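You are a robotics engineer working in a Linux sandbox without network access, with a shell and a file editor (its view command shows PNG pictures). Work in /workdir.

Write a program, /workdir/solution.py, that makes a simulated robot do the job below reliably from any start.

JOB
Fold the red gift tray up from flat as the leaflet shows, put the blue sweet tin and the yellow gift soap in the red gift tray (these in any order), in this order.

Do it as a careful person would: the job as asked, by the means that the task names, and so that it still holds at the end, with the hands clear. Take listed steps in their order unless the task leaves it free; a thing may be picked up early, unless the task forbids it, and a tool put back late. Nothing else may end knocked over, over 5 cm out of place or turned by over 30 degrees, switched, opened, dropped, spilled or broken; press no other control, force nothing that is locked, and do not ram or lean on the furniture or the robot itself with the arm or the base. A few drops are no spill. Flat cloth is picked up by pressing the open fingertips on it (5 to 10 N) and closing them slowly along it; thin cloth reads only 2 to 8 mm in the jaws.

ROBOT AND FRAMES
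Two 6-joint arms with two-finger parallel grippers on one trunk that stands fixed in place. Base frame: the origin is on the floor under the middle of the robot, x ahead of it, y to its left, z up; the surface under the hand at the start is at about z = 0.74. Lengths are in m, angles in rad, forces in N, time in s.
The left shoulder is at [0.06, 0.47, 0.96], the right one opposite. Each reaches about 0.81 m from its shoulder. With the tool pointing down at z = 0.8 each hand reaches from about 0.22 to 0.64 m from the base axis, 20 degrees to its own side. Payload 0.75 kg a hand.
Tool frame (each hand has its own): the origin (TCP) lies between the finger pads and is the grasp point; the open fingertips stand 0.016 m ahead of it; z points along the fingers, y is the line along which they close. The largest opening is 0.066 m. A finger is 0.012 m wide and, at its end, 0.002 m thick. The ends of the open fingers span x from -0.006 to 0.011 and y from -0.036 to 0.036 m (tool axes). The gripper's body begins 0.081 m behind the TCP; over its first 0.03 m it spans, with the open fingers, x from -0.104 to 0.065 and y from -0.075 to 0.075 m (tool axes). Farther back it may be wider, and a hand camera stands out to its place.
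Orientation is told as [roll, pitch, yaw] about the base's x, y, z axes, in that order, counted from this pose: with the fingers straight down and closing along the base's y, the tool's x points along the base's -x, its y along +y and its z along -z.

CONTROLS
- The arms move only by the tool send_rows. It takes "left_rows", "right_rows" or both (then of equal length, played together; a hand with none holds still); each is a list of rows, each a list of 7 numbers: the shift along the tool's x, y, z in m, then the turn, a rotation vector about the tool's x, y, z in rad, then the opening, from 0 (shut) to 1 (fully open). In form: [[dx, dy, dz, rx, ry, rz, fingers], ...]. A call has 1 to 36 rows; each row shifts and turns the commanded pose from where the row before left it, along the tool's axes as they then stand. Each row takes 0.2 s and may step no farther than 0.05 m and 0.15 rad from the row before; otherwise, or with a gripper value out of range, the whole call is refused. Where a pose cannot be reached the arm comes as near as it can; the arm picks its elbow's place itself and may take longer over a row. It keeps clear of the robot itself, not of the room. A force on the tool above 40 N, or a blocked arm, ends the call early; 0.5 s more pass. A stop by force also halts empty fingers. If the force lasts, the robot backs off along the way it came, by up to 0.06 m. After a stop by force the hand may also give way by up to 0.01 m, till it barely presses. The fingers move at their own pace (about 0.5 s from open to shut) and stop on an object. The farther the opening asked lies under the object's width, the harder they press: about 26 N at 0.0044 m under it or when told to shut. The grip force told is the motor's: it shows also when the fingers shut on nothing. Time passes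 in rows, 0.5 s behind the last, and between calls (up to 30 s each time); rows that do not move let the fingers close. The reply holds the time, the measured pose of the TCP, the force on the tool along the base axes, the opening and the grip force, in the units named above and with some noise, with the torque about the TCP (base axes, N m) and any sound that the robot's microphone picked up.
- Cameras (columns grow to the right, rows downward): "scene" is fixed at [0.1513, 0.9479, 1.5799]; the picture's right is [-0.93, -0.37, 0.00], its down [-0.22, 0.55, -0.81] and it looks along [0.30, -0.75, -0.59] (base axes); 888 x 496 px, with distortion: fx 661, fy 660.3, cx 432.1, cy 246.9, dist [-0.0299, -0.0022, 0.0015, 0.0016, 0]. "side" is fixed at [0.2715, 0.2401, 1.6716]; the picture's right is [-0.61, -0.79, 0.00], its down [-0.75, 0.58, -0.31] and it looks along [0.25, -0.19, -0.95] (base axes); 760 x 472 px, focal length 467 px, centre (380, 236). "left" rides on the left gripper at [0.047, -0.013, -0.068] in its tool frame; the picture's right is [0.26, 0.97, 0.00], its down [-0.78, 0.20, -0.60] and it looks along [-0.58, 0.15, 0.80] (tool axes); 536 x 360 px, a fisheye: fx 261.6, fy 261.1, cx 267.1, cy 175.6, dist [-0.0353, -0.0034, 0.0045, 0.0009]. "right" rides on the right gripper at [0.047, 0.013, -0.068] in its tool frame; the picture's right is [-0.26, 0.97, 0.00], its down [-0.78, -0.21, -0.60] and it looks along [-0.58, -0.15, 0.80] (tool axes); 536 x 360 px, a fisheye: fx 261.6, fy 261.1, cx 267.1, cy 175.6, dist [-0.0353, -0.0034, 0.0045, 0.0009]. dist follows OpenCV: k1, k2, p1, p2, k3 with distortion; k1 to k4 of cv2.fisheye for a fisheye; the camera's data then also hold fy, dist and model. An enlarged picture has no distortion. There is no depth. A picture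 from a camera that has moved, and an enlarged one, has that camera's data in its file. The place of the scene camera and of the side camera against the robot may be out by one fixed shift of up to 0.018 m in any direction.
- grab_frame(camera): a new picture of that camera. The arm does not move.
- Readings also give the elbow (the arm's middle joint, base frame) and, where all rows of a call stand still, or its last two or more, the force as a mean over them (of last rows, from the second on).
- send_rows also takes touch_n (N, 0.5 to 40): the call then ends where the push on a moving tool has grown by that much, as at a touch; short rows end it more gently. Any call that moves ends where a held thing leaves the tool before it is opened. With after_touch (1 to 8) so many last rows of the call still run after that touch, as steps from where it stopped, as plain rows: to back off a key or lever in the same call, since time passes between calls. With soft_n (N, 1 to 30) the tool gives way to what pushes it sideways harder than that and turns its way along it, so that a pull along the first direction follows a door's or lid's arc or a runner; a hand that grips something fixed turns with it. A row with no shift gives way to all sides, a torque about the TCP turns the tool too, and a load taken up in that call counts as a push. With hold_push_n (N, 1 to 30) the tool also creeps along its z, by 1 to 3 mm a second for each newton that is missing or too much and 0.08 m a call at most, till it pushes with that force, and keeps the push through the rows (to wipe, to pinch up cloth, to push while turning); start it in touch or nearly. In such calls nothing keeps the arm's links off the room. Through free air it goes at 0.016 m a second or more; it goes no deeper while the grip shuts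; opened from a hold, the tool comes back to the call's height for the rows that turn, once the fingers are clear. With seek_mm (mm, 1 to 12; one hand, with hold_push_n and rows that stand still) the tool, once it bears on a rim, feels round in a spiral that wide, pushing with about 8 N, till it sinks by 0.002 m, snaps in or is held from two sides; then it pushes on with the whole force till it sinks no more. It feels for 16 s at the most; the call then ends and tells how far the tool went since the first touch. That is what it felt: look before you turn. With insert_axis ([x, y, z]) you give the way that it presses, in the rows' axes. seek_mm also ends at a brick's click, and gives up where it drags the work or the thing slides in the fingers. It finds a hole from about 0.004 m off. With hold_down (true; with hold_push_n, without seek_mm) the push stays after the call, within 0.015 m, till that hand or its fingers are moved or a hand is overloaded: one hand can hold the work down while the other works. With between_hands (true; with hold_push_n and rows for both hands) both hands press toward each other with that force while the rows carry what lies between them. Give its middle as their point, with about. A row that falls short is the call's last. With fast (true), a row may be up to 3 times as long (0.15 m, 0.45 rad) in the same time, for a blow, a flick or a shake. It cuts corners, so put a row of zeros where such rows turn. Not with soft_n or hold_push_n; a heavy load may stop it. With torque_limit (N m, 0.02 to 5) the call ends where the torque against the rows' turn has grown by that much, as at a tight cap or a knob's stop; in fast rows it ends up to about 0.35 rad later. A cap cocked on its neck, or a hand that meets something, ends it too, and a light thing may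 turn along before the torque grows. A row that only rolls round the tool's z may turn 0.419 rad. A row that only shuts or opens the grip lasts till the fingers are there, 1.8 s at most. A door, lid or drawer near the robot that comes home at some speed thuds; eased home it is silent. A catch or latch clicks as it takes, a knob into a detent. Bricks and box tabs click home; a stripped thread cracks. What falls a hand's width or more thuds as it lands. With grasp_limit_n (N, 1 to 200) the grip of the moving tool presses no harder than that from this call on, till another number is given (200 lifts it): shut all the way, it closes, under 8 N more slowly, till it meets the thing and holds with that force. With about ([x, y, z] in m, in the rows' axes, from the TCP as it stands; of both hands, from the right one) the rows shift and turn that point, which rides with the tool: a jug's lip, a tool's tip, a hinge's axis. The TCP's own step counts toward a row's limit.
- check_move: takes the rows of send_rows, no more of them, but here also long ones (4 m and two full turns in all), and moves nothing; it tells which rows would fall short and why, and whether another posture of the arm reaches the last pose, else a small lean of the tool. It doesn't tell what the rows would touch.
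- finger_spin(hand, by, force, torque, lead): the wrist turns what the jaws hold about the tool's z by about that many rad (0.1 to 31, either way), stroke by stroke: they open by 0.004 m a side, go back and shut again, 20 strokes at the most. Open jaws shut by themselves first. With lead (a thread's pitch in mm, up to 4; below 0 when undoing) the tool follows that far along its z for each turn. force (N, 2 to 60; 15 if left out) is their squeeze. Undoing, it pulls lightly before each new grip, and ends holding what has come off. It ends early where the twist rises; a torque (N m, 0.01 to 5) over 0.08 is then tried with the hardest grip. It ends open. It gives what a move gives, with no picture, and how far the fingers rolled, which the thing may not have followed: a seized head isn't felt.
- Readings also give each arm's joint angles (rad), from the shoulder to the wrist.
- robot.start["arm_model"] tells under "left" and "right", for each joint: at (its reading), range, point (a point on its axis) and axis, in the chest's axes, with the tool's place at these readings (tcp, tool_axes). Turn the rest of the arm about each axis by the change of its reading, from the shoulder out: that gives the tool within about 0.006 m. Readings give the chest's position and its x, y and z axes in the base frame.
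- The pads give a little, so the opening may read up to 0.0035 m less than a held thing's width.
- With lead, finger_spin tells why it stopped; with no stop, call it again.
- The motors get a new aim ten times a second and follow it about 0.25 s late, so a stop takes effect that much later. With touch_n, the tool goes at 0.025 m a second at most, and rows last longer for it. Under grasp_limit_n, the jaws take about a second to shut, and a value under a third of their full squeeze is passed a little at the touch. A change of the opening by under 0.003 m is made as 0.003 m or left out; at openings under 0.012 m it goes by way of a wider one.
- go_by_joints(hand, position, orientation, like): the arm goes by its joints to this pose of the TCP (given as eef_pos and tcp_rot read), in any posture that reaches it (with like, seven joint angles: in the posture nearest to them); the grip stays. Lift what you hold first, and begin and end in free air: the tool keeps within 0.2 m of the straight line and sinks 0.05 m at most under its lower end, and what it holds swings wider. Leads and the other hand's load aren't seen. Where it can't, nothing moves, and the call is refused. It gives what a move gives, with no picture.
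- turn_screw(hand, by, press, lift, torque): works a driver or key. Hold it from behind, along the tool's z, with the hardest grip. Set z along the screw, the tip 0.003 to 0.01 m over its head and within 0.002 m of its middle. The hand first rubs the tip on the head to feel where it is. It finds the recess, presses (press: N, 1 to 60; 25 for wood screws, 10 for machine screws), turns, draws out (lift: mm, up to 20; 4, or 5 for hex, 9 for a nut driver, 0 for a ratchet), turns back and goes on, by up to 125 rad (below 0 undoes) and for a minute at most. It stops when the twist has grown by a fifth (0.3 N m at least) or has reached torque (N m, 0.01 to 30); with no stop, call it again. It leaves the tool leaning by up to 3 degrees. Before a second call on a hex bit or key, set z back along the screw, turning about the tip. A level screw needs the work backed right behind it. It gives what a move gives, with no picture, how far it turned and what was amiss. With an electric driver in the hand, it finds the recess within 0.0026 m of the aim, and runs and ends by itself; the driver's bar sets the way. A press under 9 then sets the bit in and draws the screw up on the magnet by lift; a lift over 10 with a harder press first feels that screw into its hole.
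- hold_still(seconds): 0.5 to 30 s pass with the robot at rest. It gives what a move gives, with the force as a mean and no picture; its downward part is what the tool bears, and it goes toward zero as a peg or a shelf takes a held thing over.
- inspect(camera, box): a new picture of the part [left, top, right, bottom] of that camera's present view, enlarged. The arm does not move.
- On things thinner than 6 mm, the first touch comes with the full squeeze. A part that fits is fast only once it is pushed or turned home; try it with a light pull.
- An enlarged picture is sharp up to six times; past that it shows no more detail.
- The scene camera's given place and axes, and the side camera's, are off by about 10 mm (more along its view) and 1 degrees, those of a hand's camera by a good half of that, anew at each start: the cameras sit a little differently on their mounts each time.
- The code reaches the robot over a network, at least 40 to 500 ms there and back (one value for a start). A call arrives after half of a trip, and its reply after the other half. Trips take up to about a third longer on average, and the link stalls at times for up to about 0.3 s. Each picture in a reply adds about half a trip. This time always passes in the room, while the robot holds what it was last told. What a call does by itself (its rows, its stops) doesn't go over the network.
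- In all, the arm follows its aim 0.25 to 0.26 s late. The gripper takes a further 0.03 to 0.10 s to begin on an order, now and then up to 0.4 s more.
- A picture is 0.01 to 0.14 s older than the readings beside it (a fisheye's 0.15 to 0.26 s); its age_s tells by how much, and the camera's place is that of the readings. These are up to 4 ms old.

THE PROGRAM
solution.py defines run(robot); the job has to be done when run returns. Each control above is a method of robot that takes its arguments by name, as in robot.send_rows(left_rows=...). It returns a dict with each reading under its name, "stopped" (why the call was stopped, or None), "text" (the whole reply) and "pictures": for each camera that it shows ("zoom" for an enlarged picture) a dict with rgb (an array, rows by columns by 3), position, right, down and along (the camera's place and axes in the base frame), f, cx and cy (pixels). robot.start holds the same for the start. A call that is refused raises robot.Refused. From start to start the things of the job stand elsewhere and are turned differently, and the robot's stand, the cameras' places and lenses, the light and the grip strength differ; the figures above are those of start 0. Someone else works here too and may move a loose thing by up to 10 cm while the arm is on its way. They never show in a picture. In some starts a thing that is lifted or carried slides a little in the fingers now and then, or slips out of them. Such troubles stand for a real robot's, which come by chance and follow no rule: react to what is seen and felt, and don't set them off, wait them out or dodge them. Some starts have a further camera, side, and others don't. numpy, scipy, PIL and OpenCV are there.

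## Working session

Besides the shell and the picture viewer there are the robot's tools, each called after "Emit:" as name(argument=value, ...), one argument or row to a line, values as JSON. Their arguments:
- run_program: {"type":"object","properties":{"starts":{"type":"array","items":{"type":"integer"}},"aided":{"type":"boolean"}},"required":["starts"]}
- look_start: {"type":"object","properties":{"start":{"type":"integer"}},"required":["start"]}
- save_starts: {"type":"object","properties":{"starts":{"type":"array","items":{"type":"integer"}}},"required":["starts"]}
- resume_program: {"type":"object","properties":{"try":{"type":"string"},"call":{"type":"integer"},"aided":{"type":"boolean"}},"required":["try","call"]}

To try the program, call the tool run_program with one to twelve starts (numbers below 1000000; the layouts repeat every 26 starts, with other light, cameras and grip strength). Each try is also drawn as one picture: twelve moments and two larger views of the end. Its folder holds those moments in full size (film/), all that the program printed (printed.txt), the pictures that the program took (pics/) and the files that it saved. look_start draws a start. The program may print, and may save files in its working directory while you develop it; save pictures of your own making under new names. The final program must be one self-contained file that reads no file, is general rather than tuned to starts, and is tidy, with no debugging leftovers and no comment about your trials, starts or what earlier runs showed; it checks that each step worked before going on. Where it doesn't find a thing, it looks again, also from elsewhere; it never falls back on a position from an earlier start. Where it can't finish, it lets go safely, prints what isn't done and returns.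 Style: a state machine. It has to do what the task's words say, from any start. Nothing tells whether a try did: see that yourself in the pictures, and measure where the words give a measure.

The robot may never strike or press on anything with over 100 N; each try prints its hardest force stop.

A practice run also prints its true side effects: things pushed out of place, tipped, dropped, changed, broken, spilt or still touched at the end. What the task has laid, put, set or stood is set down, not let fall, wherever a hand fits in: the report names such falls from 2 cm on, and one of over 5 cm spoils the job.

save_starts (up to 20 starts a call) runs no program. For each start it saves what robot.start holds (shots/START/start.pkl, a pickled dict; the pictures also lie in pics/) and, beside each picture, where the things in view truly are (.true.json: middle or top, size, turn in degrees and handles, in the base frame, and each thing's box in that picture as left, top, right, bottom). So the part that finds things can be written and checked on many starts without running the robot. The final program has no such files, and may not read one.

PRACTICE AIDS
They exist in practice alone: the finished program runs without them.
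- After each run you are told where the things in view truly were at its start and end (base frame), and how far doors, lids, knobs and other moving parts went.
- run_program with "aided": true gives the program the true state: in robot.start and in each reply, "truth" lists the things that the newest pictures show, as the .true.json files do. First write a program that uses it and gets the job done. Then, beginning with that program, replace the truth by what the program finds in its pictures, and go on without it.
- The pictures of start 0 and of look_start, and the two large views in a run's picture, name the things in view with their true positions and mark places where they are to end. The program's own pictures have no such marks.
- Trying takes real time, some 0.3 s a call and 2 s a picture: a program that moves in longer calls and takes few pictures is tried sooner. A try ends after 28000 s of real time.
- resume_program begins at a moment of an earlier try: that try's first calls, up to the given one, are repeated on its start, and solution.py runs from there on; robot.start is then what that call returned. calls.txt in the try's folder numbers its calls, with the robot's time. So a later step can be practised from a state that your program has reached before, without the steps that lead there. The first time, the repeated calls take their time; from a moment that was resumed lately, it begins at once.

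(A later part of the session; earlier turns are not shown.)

```bash
cd /workdir; cat src/c_steps.py | head -520
```

```text
# ------------------------------------------------------------------------------- poses on the tray

GRASP = 0.026                               # how far from its crease a wall is gripped
HOLD_ANGLE = 83 * DEG
WALL_TILT = 0.34                            # keeps two hands on one wall clear of each other
WALL_PLACE = {'far wall': Frame(0.375, 0, 0), 'near wall': Frame(0.425, 0, 0)}
WALL_HANDOVER = {'far wall': 68 * DEG, 'near wall': 58 * DEG}       # as low as the hand can lean
WORK_X = 0.39


def across_wall(tray, hand, side, lean, tilt=0.0, flip=1):
    """Fingers that close across a long wall, leaning outward and tilted toward their shoulder.

    The hand's camera is toward the middle of the tray; with flip = -1 it is toward its end.
    """
    rot = pointing(-SIDE[hand] * np.sin(tilt) * tray.along - np.cos(tilt) * UP,
                   -flip * SIDE[hand] * tray.across)
    return turned(np.cross(UP, side * tray.across) * lean) @ rot


def on_wall(tray, hand, side, y, angle, tilt=0.0, flip=1, down=0.0):
    """Shut on a long wall that stands at the angle."""
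    out, up = GRASP * polar(angle)
    return Pose(tray.at(side * (WALL_HINGE + out), y, CARD / 2 + up),
                across_wall(tray, hand, side, np.pi / 2 - angle, tilt, flip), 0.0, -down * UP)


def on_ear(tray, hand, side, wall_angle, angle, flip):
    """Shut on the ear at this hand's end of a long wall, from above."""
    up = side * tray.across * np.cos(wall_angle) + UP * np.sin(wall_angle)
    inward = -side * tray.across * np.sin(wall_angle) + UP * np.cos(wall_angle)
    rot = turned(np.cross(SIDE[hand] * tray.along, inward) * angle)
    hinge = tray.at(side * WALL_HINGE, SIDE[hand] * EAR_HINGE, CARD / 2)
    return Pose(hinge + 0.028 * up + 0.036 * rot @ (SIDE[hand] * tray.along),
                pointing(-up, flip * rot @ inward))


def at_end(tray, hand, point, lean, width, inner=False, down=0.0):
    """Across this hand's end wall, with one finger at (distance from the middle, height)."""
    out = SIDE[hand] * tray.along
    return Pose(tray.at(0, SIDE[hand] * point[0], point[1]),
                pointing(-out * np.sin(lean) - UP * np.cos(lean), tray.along),
                width, -down * UP).by_finger(-out if inner else out)


def leaning_home(arm, point, lean, closing=None):
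    """Fingers on a point, leaning toward their own shoulder."""
    away = unit((point - arm.shoulder) * (1, 1, 0))
    closing = SIDE[arm.hand] * -away if closing is None else closing
    return Pose(point, turned(np.cross(away, UP) * lean) @ pointing(-UP, closing))


def lookout(hand, x=0.30, y=0.25, z=0.93):
    """Out of the way, with the camera on the middle of the table."""
    tip = np.array([x, SIDE[hand] * y, z])
    sight = (np.array([0.42, 0, 0]) - tip) * (1, 1, 0)
    return Pose(tip, turned(UP * -SIDE[hand] * 0.25) @ pointing(-UP, np.cross(UP, sight)), OPEN)


def holds_card(arm):
    return 0.0006 < arm.width < 0.004


# ------------------------------------------------------------------------------------- the job

class Job:
    """The state machine. Each state is a method that returns the next state, or that and its arguments."""

    TRIES = {'calibrate': 4, 'survey': 150, 'drag_blank': 14, 'raise_wall': 10}

    def __init__(self, robot):
        self.body = Body(robot)
        self.arms = self.body.arms
        self.eyes = Eyes(self.body)
        self.tray = {'x': 0.45, 'y': 0.0, 'z': 0.0, 'yaw': 0.0, **dict.fromkeys(TRAY.creases, 0.0)}
        self.gifts = {TIN: None, SOAP: None}
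        self.holder = None      # the hand on the near wall, and its place along the wall
        self.carrier = None     # the hand that has a gift
        self.grip_height = 0.0  # ... and how far over the gift's foot
        self.tries = Counter()
        self.state = ('calibrate',)

    def run(self):
        while self.state[0] != 'done':
            self.tries[self.state] += 1
            if self.tries[self.state] > self.TRIES.get(self.state[0], 6):
                return self.give_up()
            self.step()
        print('The tray is folded, and the tin and the soap are in it.')

    def step(self):
        try:
            self.state = getattr(self, self.state[0])(*self.state[1:]) or ('survey',)
        except Trouble as trouble:
            print(f'{" ".join(self.state)}: {trouble}')
            self.let_go_safely()
            self.state = ('survey',) if self.eyes.calibrated else ('calibrate',)

    def give_up(self):
        self.let_go_safely()
        print(f'Gave up at "{" ".join(self.state)}". Not done:',
              ', '.join(' '.join(step) for step in self.open_steps()) or 'the last check')

    # ---- hands

    def park(self, hands=HANDS, **where):
        goals = {hand: lookout(hand, **where) for hand in hands}
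        goals = {hand: goal for hand, goal in goals.items()
                 if norm(goal.tip - self.arms[hand].goal.tip) > 1e-6}
        if goals:
            self.body.fly(goals, 0.11)

    def let_go(self, hand, width=0.035):
        arm = self.arms[hand]
        self.body.move({hand: arm.goal.but(force=0.0)}, dwell=0)
        self.body.grip(hand, width)
        self.body.rise([hand])
        if self.holder and self.holder[0] == hand:
            self.holder = None

    def free_hands(self):
        if self.holder:
            self.let_go(self.holder[0])
            self.look()

    def let_go_safely(self):
        """Sets down what the hands hold, opens them and draws them back the way they point."""
        def lower(hand, arm):
            floor = 0.012 if hand == self.carrier else GRASP
            drop = arm.goal.tip[2] - TABLE - floor
            if drop > 0.008 and (hand == self.carrier or holds_card(arm)):
                self.body.move({hand: arm.goal.but(-drop * UP)}, step=0.008, touch_n=12)

        def draw_back(hand, arm):
            back = arm.goal.rot[:, 2] * -0.05 * (arm.goal.tip[2] < TABLE + 0.08)
            self.body.grip(hand, min(OPEN, max(arm.width + 0.015, 0.03)))
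            self.body.move({hand: arm.goal.but(back * (0.5, 0.5, 1))}, step=0.015)

        def straighten(hand, arm):
            self.body.move({hand: upright(above(arm.goal, 0.13).but(SIDE[hand] * 0.06 * LEFT))})

        for action in (lambda hand, arm: self.body.move({hand: arm.anchor().but(force=0.0)}),
                       lower, draw_back, lambda hand, arm: self.body.rise([hand], 0.09),
                       straighten, lambda hand, arm: self.park([hand])):
            for hand, arm in sorted(self.arms.items(), key=lambda item: -item[1].pose.tip[2]):
                try:
                    action(hand, arm)
                except Trouble as trouble:
                    print(f'letting go with the {hand} hand: {trouble}')
        self.holder = self.carrier = None

    def best(self, hand, choices):
        """Of several lists of poses, the one with the most room around it."""
        margins = [self.body.margin(hand, poses) for poses in choices]
        if max(margins) < 0:
            raise Trouble(f'the {hand} hand has no room for this step')
        return int(np.argmax(margins))

    # ---- looking

    def look(self):
        """Measures the tray and the gifts; where the tray is not found, again from elsewhere."""
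        for where in ({}, {'x': 0.40, 'y': 0.30, 'z': 1.0}, {'x': 0.30, 'y': 0.18, 'z': 1.04}):
            free = [hand for hand in HANDS if not self.holder or hand != self.holder[0]]
            self.park(free, **where)
            views = [self.eyes.view(camera) for camera in ['scene'] + free]
            fit = self.eyes.find_tray(views, self.tray, bool(self.holder))
            if fit:
                self.tray = fit.state
                self.gifts = {name: self.locate(name, views) for name in self.gifts}
                return frame_of(self.tray)
            if self.holder:
                self.let_go(self.holder[0])
        raise Trouble('the tray is not to be seen')

    def locate(self, name, views):
        """Where a gift is: in the folded tray, on the table, or, if hidden, where it was seen."""
        last = self.gifts[name]
        if all(map(self.end_is_locked, HANDS)):
            inside = self.eyes.find_inside(name, views[1:], frame_of(self.tray))
            if inside:
                return inside
        return self.eyes.find_gift(name, views, last) or (None if self.in_tray(last) else last)

    def sighting_poses(self, hand, count=9):
        """Poses that show the blank to the hand's camera and tell the most about the arm's errors."""
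        arm, middle = self.arms[hand], frame_of(self.tray).origin
        random, choices = np.random.default_rng(self.tries[self.state]), []
        for _ in range(6000):
            tip = random.uniform((0.3, -0.05, 0.81), (0.5, 0.25, 0.92)) * (1, SIDE[hand], 1)
            rot = turned([*random.uniform(-0.6, 0.6, 2), 0]) @ turned(UP * random.uniform(-3.2, 3.2))
            pose = Pose(tip, rot @ FINGERS_DOWN, OPEN)
            sight = unit(middle - tip - pose.rot @ (arm.camera_place - TIP))
            if (sight @ pose.rot @ arm.camera_axes[:, 2] > 0.92 and room_gap(pose) > 0.07
                    and self.body.margin(hand, [pose]) >= 0.025):
                q = arm.joints_for(pose)
                slopes = np.stack([camera_change(arm.true_camera(q), arm.true_camera(q, arm.errors + e))
                                   for e in np.diag(ARM_DOUBT) * 1e-3], 1) * 1e3 / CAMERA_NOISE[:, None]
                choices.append((q[5], pose, slopes.T @ slopes))
                if len(choices) == 70:
                    break
        certainty, chosen = np.eye(len(ARM_DOUBT)), []
        while choices and len(chosen) < count:
            gains = [np.linalg.slogdet(certainty + choice[2])[1] for choice in choices]
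            chosen.append(choices.pop(int(np.argmax(gains))))
            certainty = certainty + chosen[-1][2]
        return [pose for _, pose, _ in sorted(chosen, key=lambda choice: choice[0])]

    def calibrate(self):
        """Learns the errors of the arms and the cameras, with the flat blank as the gauge."""
        self.park(**({'x': 0.33, 'y': 0.36, 'z': 0.95} if self.tries[self.state] % 2 else {'z': 1.0}))
        views = [self.eyes.view(camera) for camera in ('scene', *HANDS)]
        rough = [TRAY.search([view], self.tray, np.arange(-85, 90, 3) * DEG) for view in views]
        fits = [TRAY.fit([view], state, {'x': 0.02, 'y': 0.02, 'yaw': 0.05})
                for view, state in zip(views, rough)]
        found = [fit.state for fit in fits if fit.good >= 50 and fit.share > 0.8]
        if not found:
            raise Trouble('the blank is not to be seen')
        self.tray, sightings = found[0], []
        for hand in HANDS:
            for pose in self.sighting_poses(hand) + [lookout(hand)]:
                self.body.fly({hand: pose}, 0.12)
                view = self.eyes.view(hand)
                fit = TRAY.fit([view], self.tray, {}, search=54)
                if fit.good >= 40 and fit.share > 0.8:
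                    sightings.append((hand, self.arms[hand].q, view, fit))
        if min(sum(s[0] == hand for s in sightings) for hand in HANDS) < 7:
            raise Trouble('the blank was seen too seldom')
        errors, self.tray, misfit = fit_arms(self.arms, sightings, self.tray)
        if misfit > 2.5:
            raise Trouble('the sightings of the blank do not agree')
        for hand, arm in self.arms.items():
            arm.errors = errors[hand]
            arm.goal = arm.true_pose(arm.q_goal).but(width=arm.goal.width)
        self.eyes.scene_nudge = TRAY.fit(views[:1], self.tray, {}, search=36).nudges[0]
        self.eyes.calibrated = True

    # ---- deciding

    def open_steps(self):
        """What is still to do, in the leaflet's order."""
        tray, steps = self.tray, []
        for wall in WALL_PLACE:
            if tray[wall] < 62 * DEG:
                steps.append(('raise_wall', wall))
        for hand, wall in product(('right', 'left'), WALLS):
            if tray[f'{wall} {hand} ear'] < 62 * DEG and not self.end_is_locked(hand):
                steps.append(('fold_ear', hand, wall))
        for hand in HANDS:
            if tray[f'{hand} outer'] < 22 * DEG:
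                steps.append(('raise_end', hand))
            if not self.end_is_locked(hand):
                steps.append(('roll_end', hand))
        return steps + [('put_in', name) for name, gift in self.gifts.items() if not self.in_tray(gift)]

    def end_is_locked(self, hand):
        """Only the tabs in their slots keep an end wall upright and its inner wall down."""
        return (self.tray[f'{hand} outer'] > 80 * DEG
                and self.tray[f'{hand} top'] + self.tray[f'{hand} inner'] > 120 * DEG)

    def in_tray(self, gift):
        return bool(gift) and np.all(
            np.abs(frame_of(self.tray).local(frame_of(gift).origin)[:2]) < (0.052, 0.082))

    def survey(self):
        tray = self.look()
        steps = self.open_steps()
        if not steps:
            return ('done',)
        if steps[0][0] != 'put_in':
            for name, gift in self.gifts.items():
                if gift and in_the_way(gift):
                    return 'set_aside', name
        if steps[0][0] == 'raise_wall':
            place = WALL_PLACE[steps[0][1]]
            if np.any(np.abs([*place.local(tray.origin)[:2], tray.yaw]) > (0.014, 0.03, 0.1)):
                return 'drag_blank', steps[0][1]
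        return steps[0]

    # ---- the long walls

    def drag_blank(self, wall):
        """Two fingertips press on the blank and slide it to where both hands reach the wall."""
        self.free_hands()
        start, end, press = frame_of(self.tray), WALL_PLACE[wall], 10
        paths = {}
        for hand, arm in self.arms.items():
            choices = [[leaning_home(arm, start.blend(end, share).at(x, SIDE[hand] * y, CARD), lean)
                        for share in np.linspace(0, 1, 5)]
                       for y, x, lean in product((0.18, 0.14, 0.10, 0.06), (0, -0.05, 0.05), (0.3, 0.55))]
            choices = [poses for poses in choices if poses[0].tip[0] > 0.32
                       and self.body.margin(hand, poses, lookout(OTHER[hand], y=0.4)) > 0.008]
            if not choices:
                raise Trouble(f'the {hand} hand cannot reach the blank')
            paths[hand] = choices[0]
        self.body.fly({hand: path[0].but(UP * 0.02) for hand, path in paths.items()})
        self.body.move({hand: path[0].but(force=-press * UP) for hand, path in paths.items()}, step=0.005)
        for hand, path in paths.items():
            offset = self.arms[hand].anchor().tip - path[0].tip
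            pull = 0.3 * press * unit(path[-1].tip - path[0].tip)
            paths[hand] = [pose.but(offset, force=pull - press * UP) for pose in path]
        self.body.move(paths, step=0.012, unstick=False)
        self.body.creep({hand: path[-1] for hand, path in paths.items()}, 0.025, 0.004)
        for arm in self.arms.values():
            arm.anchor()
        self.body.rise(HANDS)
        self.tray.update(x=end.origin[0], y=end.origin[1], yaw=end.yaw)

    def raise_wall(self, wall):
        """Tips a long wall up, grips it by its faces and holds it well past upright."""
        self.free_hands()
        body, tray, side = self.body, frame_of(self.tray), WALLS[wall]

        def clamp(tray, angle, down=4):
            return on_wall(tray, 'left', side, 0.07, angle, WALL_TILT, -1, down)

        angle = max(self.tray[wall], WALL_HANDOVER[wall])
        if self.tray[wall] < 45 * DEG:
            tray = self.pinch_up(wall, tray)
            body.move({'left': clamp(tray, angle, 0).but(width=0.045)}, step=0.008, turn=0.07)
        else:
            body.fly({'left': clamp(tray, angle, 0).but(width=0.05)}, 0.09)
        body.grip('left', 0)
        self.arms['right'].anchor()
        self.let_go('right', OPEN)
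        if not holds_card(self.arms['left']):
            raise Trouble('the wall is not in the fingers')
        self.park(['right'])
        place = WALL_PLACE['near wall'] if wall == 'far wall' else Frame(WORK_X, 0, 0)
        body.move({'left': [clamp(tray, a) for a in np.linspace(angle, np.pi / 2, 3)]
                   + [clamp(place, np.pi / 2, 2)]
                   + [clamp(place, a * DEG) for a in (102, 115, 128)]}, turn=0.07)
        body.wait(14)
        body.move({'left': [clamp(place, a * DEG, 2) for a in (114, 100, 86)]}, turn=0.07)
        self.let_go('left')
        self.tray.update({'x': place.origin[0], 'y': 0.0, 'yaw': 0.0, wall: 76 * DEG})

    def pinch_up(self, wall, tray):
        """Each hand pins the base with one finger and pinches the wall's edge with the other.

        The flat edge gives too little hold for more than a few degrees, so the left hand only
        lifts it into the right one's pinch, which then sweeps it up. Returns the tray's place.
        """
        body, arms, angle = self.body, self.arms, max(self.tray[wall], 0)
        side, out, level = WALLS[wall], WALLS[wall] * tray.across, CARD / OPEN

        def pose(hand, point, lean, press=0, finger=out, width=OPEN):
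            rot = across_wall(tray, hand, side, lean, WALL_TILT, -1)
            return Pose(point, rot, width, -press * UP).by_finger(finger)

        def sweep(hand, leans, press, turn):
            body.move({hand: [pose(hand, pins[hand], lean, press, -out, 0.061).but(width=0.046)
                              for lean in leans]}, turn=turn, dwell=0, rest=False)

        reach = WALL_HINGE + WALL * np.cos(angle) + 0.004
        spots = {hand: pose(hand, tray.at(side * reach, SIDE[hand] * 0.078, 0.002), 0.08)
                 for hand in HANDS}
        body.fly({hand: spot.but(UP * 0.025) for hand, spot in spots.items()}, 0.08)
        body.land(spots, out)
        feet = {hand: arms[hand].anchor().finger(out) for hand in HANDS}
        body.move({hand: pose(hand, feet[hand], level, 14) for hand in HANDS}, turn=0.015)
        pins = {hand: arms[hand].goal.finger(-out) for hand in HANDS}
        if angle < 9 * DEG:
            body.grip('left', 0.046, 10)
            sweep('left', [level - 0.02], 15, 0.004)
            sweep('left', [-0.085], 15, 0.012)
        body.move({'right': pose('right', pins['right'], 0, 15, -out)}, turn=0.01, rest=False)
        body.grip('right', 0.046, 10)
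        body.move({'left': arms['left'].anchor().but(force=-3 * UP)}, dwell=0)
        body.move({'left': arms['left'].goal.but(UP * 0.008, force=0.0, width=OPEN)}, step=0.002)
        turn = 0.74 * max(0, WALL_HANDOVER[wall] - 0.05 - angle)
        sweep('right', np.linspace(0, -turn / 2, 5), 15, 0.022)
        sweep('right', np.linspace(-turn / 2, -turn, 5)[1:], 11, 0.018)
        hinge = tray.local(arms['right'].pose.finger(-out))[0] + side * 0.009
        return Frame(*tray.at(hinge - side * WALL_HINGE, 0, 0)[:2], tray.yaw)

    def hold(self, hand, place):
        """Grips the near wall on the hand's side, slides the tray to the place, and looks again."""
        body = self.body
        if self.holder and self.holder[0] != hand:
            self.free_hands()
        tray = frame_of(self.tray)
        if not self.holder:
            y = SIDE[hand] * (0.035 if self.tray[f'{hand} outer'] > 22 * DEG
                              and not self.end_is_locked(hand) else 0.055)
            self.holder = hand, y
            body.fly({hand: self.holding(tray, down=0).but(width=0.04)}, 0.09)
            body.grip(hand, 0)
        if not holds_card(self.arms[hand]):
            raise Trouble('the near wall is not in the fingers')
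        if norm(place.origin - tray.origin) < 0.015 and abs(place.yaw - tray.yaw) < 0.07:
            place = tray
        body.move({hand: [self.holding(tray.blend(place, share), down=1) for share in (0, 0.5, 1)]
                   + [self.holding(place)]}, step=0.012, turn=0.06)
        if place is tray:
            return tray
        self.tray.update(x=place.origin[0], y=place.origin[1], yaw=place.yaw)
        tray = self.look()
        if not self.holder:
            raise Trouble('the tray had to be let go')
        return tray

    def holding(self, tray, angle=HOLD_ANGLE, down=6):
        hand, y = self.holder
        return on_wall(tray, hand, -1, y, angle, 0.3, 1, down)

    # ---- the ears and the ends

    def fold_ear(self, hand, wall):
        body, ear = self.body, f'{wall} {hand} ear'
        tray = self.hold(OTHER[hand], Frame(WORK_X, SIDE[hand] * 0.04, 0))
        stands = HOLD_ANGLE if wall == 'near wall' else np.clip(self.tray[wall] + 0.07, 1.3, 1.55)
        sweeps = [[on_ear(tray, hand, WALLS[wall], stands, angle, flip)
                   for angle in np.linspace(self.tray[ear], 150 * DEG, 9)] for flip in (1, -1)]
        choice = self.best(hand, sweeps)
        body.fly({hand: sweeps[choice][0].but(width=0.04)}, 0.09)
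        body.grip(hand, 0)
        if not holds_card(self.arms[hand]):
            raise Trouble('the ear is not in the fingers')
        body.move({hand: sweeps[choice]}, turn=0.14)
        body.wait(12)
        body.move({hand: [on_ear(tray, hand, WALLS[wall], stands, angle * DEG, (1, -1)[choice])
                          for angle in (130, 110, 88)]}, turn=0.14)
        self.let_go(hand, 0.028)
        self.tray[ear] = 86 * DEG

    def raise_end(self, hand):
        """With the tray lifted, one finger goes under the end flap and stands it up."""
        body, holder = self.body, OTHER[hand]
        tray = self.hold(holder, Frame(WORK_X, SIDE[hand] * 0.02, 0))

        def under(angle, reach=0.082):
            return at_end(tray, hand, (END_HINGE, 0) + reach * polar(angle * DEG), 0.8, OPEN)

        body.fly({hand: at_end(tray, hand, (FLAP_EDGE + 0.025, 0.012), 0.8, OPEN)}, 0.09)
        body.move({holder: self.holding(tray, 72 * DEG, 0).but(UP * 0.042)}, step=0.01)
        body.move({hand: under(8)}, step=0.01)
        body.move({holder: self.holding(tray, 88 * DEG, 14)}, step=0.01)
        body.move({hand: [under(angle) for angle in (15, 30, 45, 60, 75, 88)]}, step=0.012)
        body.wait(10)
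        body.move({hand: [under(70), under(50), under(35), under(35, 0.15)]})
        self.tray[f'{hand} outer'] = 45 * DEG

    def roll_end(self, hand):
        """One finger backs the end wall; the other rolls the inner wall over and seats its tabs."""
        body, holder = self.body, OTHER[hand]
        tray = self.hold(holder, Frame(WORK_X, SIDE[hand] * 0.02, 0))
        outer = self.tray[f'{hand} outer']
        inner = outer + self.tray[f'{hand} top'] + self.tray[f'{hand} inner']

        def rolling(outer, inner):
            rim = (END_HINGE, 0) + 0.054 * polar(outer)
            roller = (rim + np.interp(inner / DEG, (170, 250), (0.04, 0.034)) * polar(inner)
                      + 0.003 * polar(inner - np.pi / 2))
            span = roller - (rim - 0.032 * polar(outer) + 0.001 * polar(outer - np.pi / 2))
            return at_end(tray, hand, roller, min(np.arctan2(span[1], -span[0]), 58 * DEG),
                          min(norm(span), OPEN, roller[1] - 0.002), inner=True)

        def astride(height, lean, width, down=0):
            return at_end(tray, hand, (END_HINGE + 0.001, height), lean, width, down=down)

        body.move({holder: self.holding(tray, 88 * DEG, 14)})
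        body.fly({hand: rolling(outer, inner).but(SIDE[hand] * 0.035 * tray.along)}, 0.09)
        stages = [(70, 85)] + [(90, angle) for angle in (115, 140, 165, 190, 210, 230)]
        body.move({hand: [rolling(outer, inner)] + [rolling(a * DEG, b * DEG) for a, b in stages
                                                    if b * DEG > inner + 0.1]}, step=0.006, turn=0.05)
        body.move({hand: [astride(0.018, 0, 0.028), astride(0.006, 0, 0.028),
                          astride(0.013, -0.1, 0.028)]}, step=0.004)
        for width in (0.018, 0.012):
            body.move({hand: astride(0.013, -0.1, width)}, step=0.002)
        body.move({hand: astride(0.013, -0.1, 0.007).but(width=0)}, step=0.002, grasp_limit_n=3)
        body.wait(2)
        body.move({hand: astride(0.009, -0.1, 0.007, 16).but(width=0)}, step=0.002)
        body.wait(3)
        self.let_go(hand, 0.03)
        self.tray.update({f'{hand} {part}': 90 * DEG for part in ('outer', 'top', 'inner')})

    # ---- the gifts

    def grasping(self, hand, name):
        """The open hand around a gift, leaning toward its shoulder no more than it has to."""
        arm, place = self.arms[hand], frame_of(self.gifts[name])
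        away = place.origin - arm.shoulder
        closing = place.along if name == SOAP else np.cross(UP, away)
        for lean in np.arange(0, 0.75, 0.1):
            poses = [leaning_home(arm, place.origin, lean, way * closing) for way in (1, -1)]
            for pose in sorted(poses, key=lambda pose: pose.rot[:, 0] @ away):
                pose = pose.but(UP * max(0.012, 0.005 + abs(pose.rot[2, 1]) * OPEN / 2), width=OPEN)
                if self.body.margin(hand, [above(drawn_back(pose), 0.1), pose]) > 0.016:
                    return pose
        raise Trouble(f'the {name} is out of reach')

    def seek_gift(self, name):
        """Looks down on the table from one place after another until the gift shows."""
        for hand, (x, y) in product(HANDS, ((0.3, 0.3), (0.48, 0.3), (0.4, 0.05))):
            self.body.fly({hand: Pose(np.array([x, SIDE[hand] * y, 0.97]), FINGERS_DOWN, OPEN)})
            self.gifts[name] = self.locate(name, [self.eyes.view(c) for c in ('scene', hand)])
            self.park([hand])
            if self.gifts[name]:
                return
        raise Trouble(f'the {name} is not to be seen')

    def pick_up(self, name):
        """Hovers over the gift until it shows where it was aimed at, and grips it."""
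        body, hand = self.body, 'left' if self.gifts[name]['y'] > 0 else 'right'
        for attempt in range(5):
            aimed = self.grasping(hand, name)
            body.fly({hand: drawn_back(aimed)}, 0.075 if attempt else 0.1)
            self.gifts[name] = self.eyes.find_gift(name, [self.eyes.view(hand)], self.gifts[name])
            if not self.gifts[name]:
                raise Trouble(f'the {name} is no longer where it was')
            pose = self.grasping(hand, name)
            if attempt and norm(pose.tip - aimed.tip) < 0.006 and np.trace(pose.rot.T @ aimed.rot) > 2.97:
                break
        else:
            raise Trouble(f'the {name} does not stay in one place')
        body.move({hand: drawn_back(pose, 0.04)}, step=0.01)
        body.creep({hand: drawn_back(pose, 0.04)}, 0.008)
        body.move({hand: pose}, step=0.007)
        body.grip(hand, 0.02, 12)
```

```bash
cd /workdir; sed -n 520,620p src/c_steps.py; cat src/d_run.py; cat src/dev.py; cat src/b2_cal.py; cat st lg le
```

```text
        body.grip(hand, 0.02, 12)
        body.wait(0.5)
        if not holds_gift(self.arms[hand]):
            raise Trouble(f'the {name} is not in the fingers')
        self.carrier, self.grip_height = hand, self.arms[hand].anchor().tip[2] - TABLE
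        return hand

    def bring(self, hand, name, place, closings, height):
        """Takes the held gift, level as it stood, over the place. Returns the pose down there."""
        arm = self.arms[hand]
        lean = turned(LEFT * pitch_of(arm.goal))
        goals = [arm.goal.but(tip=place + UP * self.grip_height, rot=pointing(-UP, closing) @ lean)
                 for closing in closings]
        goals.sort(key=lambda goal: -np.trace(goal.rot.T @ arm.goal.rot))
        goal = goals[self.best(hand, [[above(goal, height), goal] for goal in goals])]
        self.gifts[name] = None
        self.body.fly({hand: above(goal, height)}, height)
        if not holds_gift(arm):
            self.carrier = None
            raise Trouble(f'the {name} slipped out')
        return goal

    def set_down(self, hand, name, goal):
        self.body.move({hand: goal.but(force=-3 * UP)}, step=0.008)
        self.gifts[name] = {'x': goal.tip[0], 'y': goal.tip[1], 'z': 0.0,
                            'yaw': np.arctan2(-goal.rot[0, 1], goal.rot[1, 1])}
        self.arms[hand].anchor()
        self.let_go(hand, OPEN)
        self.carrier = None

    def set_aside(self, name):
        """Moves a gift to a free spot at the side that an upright hand can reach."""
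        self.free_hands()
        hand, edges = self.pick_up(name), cKDTree(TRAY.marks(TRAY.corners(self.tray)))
        others = [frame_of(state).origin for key, state in self.gifts.items() if state and key != name]
        spots = [np.array([x, SIDE[hand] * y, TABLE])
                 for x, y in ((0.52, 0.335), (0.56, 0.335), (0.50, 0.34), (0.60, 0.335), (0.47, 0.33))]
        spot = max(spots, key=lambda spot: min(0.05, edges.query(spot)[0],
                                               *[norm(spot - other) - 0.05 for other in others]))
        flat = max(self.tray[crease] for crease in TRAY.creases) < 10 * DEG
        self.set_down(hand, name, self.bring(hand, name, spot, (LEFT, -LEFT), 0.035 if flat else 0.085))

    def put_in(self, name):
        self.free_hands()
        if not self.gifts[name]:
            return self.seek_gift(name)
        if abs(pitch_of(self.grasping('left' if self.gifts[name]['y'] > 0 else 'right', name))) > 0.25:
            return 'set_aside', name
        hand, tray = self.pick_up(name), frame_of(self.tray)
        taken = [tray.local(frame_of(state).origin)[1] for key, state in self.gifts.items()
                 if key != name and self.in_tray(state)]
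        y = 0.047 * (-np.sign(taken[0]) if taken else SIDE[hand])
        for _ in range(4):
            goal = self.bring(hand, name, tray.at(0, y, CARD), (tray.across, -tray.across), 0.085)
            fit = self.eyes.find_tray([self.eyes.view(c) for c in ('scene', *HANDS)], self.tray)
            if not fit:
                raise Trouble('the tray is not to be seen')
            self.tray.update({key: fit.state[key] for key in ('x', 'y', 'yaw')})
            tray = frame_of(self.tray)
            if norm((tray.at(0, y, 0) - goal.tip)[:2]) < 0.008:
                return self.set_down(hand, name, goal)
        raise Trouble('the tray does not stay in one place')


def drawn_back(pose, distance=0.075):
    return pose.but(-distance * pose.rot[:, 2])


def pitch_of(pose):
    """How far the hand leans about the line along which its fingers close."""
    return np.arctan2(pose.rot[2, 0], -pose.rot[2, 2])


def holds_gift(arm):
    return 0.026 < arm.width < 0.063


def in_the_way(gift):
    x, y = gift['x'], abs(gift['y'])
    return not (y > 0.30 and x > 0.46 or x > 0.63 or y > 0.43)


def run(robot):
    Job(robot).run()


# ======== development harness ========
import pickle, builtins, io, os, traceback, time
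np.set_printoptions(precision=3, suppress=True, linewidth=200)
_log=open('log.txt','w'); DEV={'n':0,'truth':[],'S':{},'t':0,'pic':0}
def print(*a): builtins.print(*a,file=_log,flush=True)
_call=Body.call
def call(self,control,**k):
    r=_call(self,control,**k); DEV['n']+=1; DEV['t']=r.get('time_s',DEV['t'])
    if 'left_eef_pos' in r: DEV['last']={a:v for a,v in r.items() if a not in('pictures','truth')}
    if r.get('truth'): DEV['truth']=list({x['name']:x for x in DEV['truth']+r['truth']}.values())
    STD=('time_s','left_','right_','left joints allow','right joints allow','chest ','stops so far')
    ex=[l for l in r['text'].split('\n') if l and not l.startswith(STD)]
    if ex and control!='grab_frame': print('   EXTRA',DEV['n'],[('LOST' if 'held thing' in x and 'click' not in x else x[:150]) for x in ex])
    return r
Body.call=call
def true_tray():
    t=[x for x in DEV['truth'] if x['name']=='red gift tray']
    if not t: return None
    t=t[0]; a=np.radians(t['yaw']); fl=np.sin(a)<0; S=dict(x=t['centre'][0],y=t['centre'][1],z=t['centre'][2]-0.741,yaw=a%np.pi-np.pi/2,tilt=t['tilt'])
    for x in DEV['truth']:
        if 'now' in x and 'tray' in x['name']:
            mp={'left':'left' if fl else 'right','right':'right' if fl else 'left','front':'near wall' if fl else 'far wall','back':'far wall' if fl else 'near wall'}
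            w=[mp.get(k,k) for k in x['name'].split()[3:] if k!='wall']
            S[f'{w[1]} {w[0]} ear' if w[-1]=='ear' else ' '.join(w)]=x['now']*DEG
    return S
AB={'near wall':'N','far wall':'F','near wall left ear':'LN','far wall left ear':'LF','near wall right ear':'RN','far wall right ear':'RF',**{f'{h} {p}':h[0].upper()+p[0] for h in HANDS for p in('outer','top','inner')}}
def brief(S): return f"({S['x']*1000:.0f},{S['y']*1000:.0f},{S['yaw']/DEG:.0f}"+(f" z{S['z']*1000:.0f}/{S['tilt']}" if S.get('tilt',0)>0 or S['z']>0.0015 else '')+') '+' '.join(f'{a}{S[k]/DEG:.0f}' for k,a in AB.items() if abs(S.get(k,0))>2.5*DEG)
def tag(): return f"[{DEV['n']} {DEV['t']:.0f}s]"
_move=Body.move; _grip=Body.grip
def trace(self,hands,what):
    f=sys._getframe(2)
    while f.f_code.co_name in('fly','creep','rise','park','let_go','<lambda>','land','sweep'): what=f.f_code.co_name; f=f.f_back
    S=true_tray(); T=frame_of(S or DEV['job'].tray); v=lambda x,k=1000:','.join(f'{c*k:.0f}' for c in x)
    o=f"  .{DEV['n']} {f.f_code.co_name}:{f.f_lineno} {what} {brief(S) if S else ''}"
    for h in hands:
        a=self.arms[h]; o+=f" |{h[0]} {v(T.local(a.pose.tip))} e{v((a.pose.tip-a.goal.tip)@T.axes)} F{v(DEV['last'][h+'_contact_force']@T.axes,1)} w{a.width*1000:.1f}"
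    s={h:a.solid(a.pose,a.q) for h,a in self.arms.items()}; g=arm_gap(s['left'],s['right'])
    print(o+(f' GAP{g*1000:.0f}' if g<0.015 else ''))
import sys
def move(self,paths,*a,**k):
    try: _move(self,paths,*a,**k)
    finally: trace(self,list(paths),'')
def grip(self,hand,*a,**k):
    r=_grip(self,hand,*a,**k); trace(self,[hand],'grip'); return r
Body.move=move; Body.grip=grip
_ft=Eyes.find_tray
def find_tray(views,expected,held=False):
    t=time.process_time(); f=_ft(views,expected,held); S=true_tray(); DEV['pic']+=1
    print(tag(),'SEEN',f'{brief(f.state)} g{f.good} {f.share:.2f}' if f else None,' TRUE',brief(S) if S else '')
    pickle.dump(([({**v.lens,'rgb':cv2.imencode('.png',v.lens['rgb'])[1]},v.place,v.axes,v.doubt,np.vstack([a.bulk() for a in DEV['job'].arms.values()]).astype(np.float32)) for v in views],{**expected,'held':held},f and f.state,S,DEV['truth']),open(f"look{DEV['n']:04d}.pkl",'wb'))
    return f
Eyes.find_tray=staticmethod(find_tray)
_fg=Eyes.find_gift
def find_gift(name,views,last=None):
    s=_fg(name,views,last); t=[x for x in DEV['truth'] if x['name']==name]
    e=np.array([s['x'],s['y']])-t[0]['centre'][:2] if s and t else None
    close=sys._getframe(1).f_code.co_name!='locate'
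    if close: pickle.dump(([({**v.lens,'rgb':cv2.imencode('.png',v.lens['rgb'])[1]},v.place,v.axes,v.doubt,np.vstack([a.bulk() for a in DEV['job'].arms.values()]).astype(np.float32)) for v in views],last,s,name,DEV['truth']),open(f"gift{DEV['n']:04d}.pkl",'wb'))
    if close or (e is not None and norm(e)>0.025) or not s: print('   gift',name[:4],s and f"{s['x']:.3f} {s['y']:.3f}",'err',e is not None and (e*1000).round())
    return s
Eyes.find_gift=staticmethod(find_gift)
_fa=fit_arms
def fit_arms(arms,sightings,tray):
    e,t,m=_fa(arms,sightings,tray); print('CAL',len(sightings),f'misfit {m:.2f}',*[f"{h[0]} {(e[h][:6]/DEG).round(1)} {(e[h][6:12]*1000).round()}" for h in HANDS]); return e,t,m
class _P(pickle.Pickler):
    def persistent_id(self,o):
        if o is DEV['robot']: return 'robot'
        if isinstance(o,type) and o.__name__ in('Job','Body','Arm','Eyes','Pose','Frame'): return o.__name__
class _U(pickle.Unpickler):
    def persistent_load(self,k): return DEV['robot'] if k=='robot' else globals()[k]
class _Stop(Exception): pass
_step=Job.step
def step(self):
    b=io.BytesIO(); _P(b).dump((self,DEV['truth'],DEV.get('last'))); DEV['S'][DEV['n']]=b.getvalue(); pickle.dump(DEV['S'],open('states.pkl','wb'))
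    if self.state[0]!='survey': print(tag(),'STATE',*self.state)
    if STOP(self): raise _Stop
    _step(self)
Job.step=step
def run(robot):
    DEV['robot']=robot
    try:
        if RESUME:
            best=None
            for name,n in (RESUME if isinstance(RESUME,list) else [RESUME]):
                S={k:v for k,v in pickle.load(open(f'/workdir/runs/{name}/states.pkl','rb')).items() if k<=n}; got=_U(io.BytesIO(S[n])).load()
                d=sum(norm(np.subtract(robot.start[h+'_eef_pos'],got[0].arms[h].read[0])) for h in HANDS)+1e-3*abs(robot.start['time_s']-got[2]['time_s'])
                if not best or d<best[0]: best=d,S,n,got,name
            _,DEV['S'],DEV['n'],(job,DEV['truth'],DEV['last']),name=best; job.tries[job.state]-=1; print('RESUMED',name,DEV['n'])
            pickle.dump(pickle.load(open(f'/workdir/runs/{name}/start.pkl','rb')),open('start.pkl','wb'))
        else:
            pickle.dump(robot.start,open('start.pkl','wb')); DEV['truth']=robot.start.get('truth',[]); job=Job(robot)
        DEV['job']=job; job.run()
    except _Stop: print('stopped')
    except Exception: print(traceback.format_exc()[-900:])
    S=true_tray(); print(tag(),'END',brief(S) if S else '')
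RESUME=None; STOP=lambda job:False
# --------------------------------------------------------------------------------- calibration

ARM_DOUBT = np.repeat([0.04, 0.04, 0.005, 0.005, 0.008], 3)     # as Arm.errors
CAMERA_NOISE = np.repeat([0.0008, 0.002], 3)                    # of one sighting: m, rad


def camera_change(before, after):
    return np.r_[after[0] - before[0], cv2.Rodrigues(after[1] @ before[1].T)[0].ravel()]


def fit_arms(arms, sightings, tray):
    """Each arm's errors and the blank's place that explain where the cameras saw it from."""
    middle = frame_of(tray).origin
    doubts = np.r_[ARM_DOUBT, ARM_DOUBT, 0.02, 0.02, 0.03]
    weights = [np.linalg.cholesky(np.linalg.inv(
        0.3 * np.linalg.inv(fit.certainty) + np.diag((CAMERA_NOISE / 2) ** 2))).T
        for _, _, _, fit in sightings]

    def unpack(values):
        values = values * doubts
        return {'left': values[:15], 'right': values[15:30]}, values[30:]

    def misses(values):
        errors, (x, y, yaw) = unpack(values)
        back, result = turned(-yaw * UP), []
        for (hand, q, view, fit), weight in zip(sightings, weights):
            place, axes = arms[hand].true_camera(q, errors[hand])
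            seen = middle + back @ (place - middle - (x, y, 0)), back @ axes
            result.append(weight @ (camera_change((view.place, view.axes), seen) - fit.nudges[0]))
        return np.concatenate(result + [values])

    solution = least_squares(misses, np.zeros(len(doubts)), loss='soft_l1', f_scale=2.5, max_nfev=25)
    errors, (x, y, yaw) = unpack(solution.x)
    tray = {**tray, 'x': tray['x'] + x, 'y': tray['y'] + y, 'yaw': tray['yaw'] + yaw}
    return errors, tray, np.sqrt(np.mean(solution.fun ** 2))


#!/bin/bash
# st RUNPREFIX: compact summary of all starts of a run
for d in /workdir/runs/$1*; do echo "== $(basename $d)"; python - $d <<'P'
import sys,re
o=[]
for l in open(sys.argv[1]+'/log.txt'):
    l=l.rstrip()
    m=re.match(r'\[(\d+) (\d+)s\] STATE (.*)',l)
    if m: o.append(m[1]+':'+''.join(w[0] if i else w.split('_')[0][:5]+'_'+w.split('_')[-1][0]+'.' for i,w in enumerate(m[3].split())))
    elif l.startswith(('  .','   gift','CAL','RESUMED')) or 'SEEN' in l and 'None' not in l or "['LOST']" in l: pass
    elif l.startswith('   EXTRA'): o.append('\n  !'+re.sub(r'the force on the tool |\(the readings.*|; the commanded.*','',l[9:])[:110]+'\n')
    else: o.append('\n  >'+re.sub(r'\(the readings.*|; the commanded.*','',l)[:150]+'\n')
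print(re.sub(r'\n\s*\n','\n',' '.join(o)).rstrip())
P
done
#!/bin/bash
# lg RUN [from to]: state lines, or the trace between two call numbers
f=/workdir/runs/$1/log.txt; [ -f $f ] || f=$(ls -d /workdir/runs/$1*|tail -1)/log.txt
if [ -z "$2" ]; then grep -v '^  \.' $f | grep -v '^   gift' | sed 's/ g[0-9]* / /; s/left hand/L/; s/right hand/R/' | cut -c1-${W:-140}
else awk -v a=$2 -v b=$3 '/^  \./{n=substr($1,2)+0; on=(n>=a&&n<=b)} on' $f | sed 's/^  \.//; s/  */ /g; s/-0\([, ]\)/0\1/g' | cut -c1-${W:-170}; fi
#!/bin/bash
# le RUN from to: like lg, without the ears when they are near 88
./lg "$@" | sed -E 's/ [LR][NF](8[6-9]|9[01])//g; s/roll_end:[0-9]* /ro /; s/raise_end:[0-9]* /ra /; s/ g[0-9]+ / /; s/the force on the tool //; s/\(the readings.*//'
```

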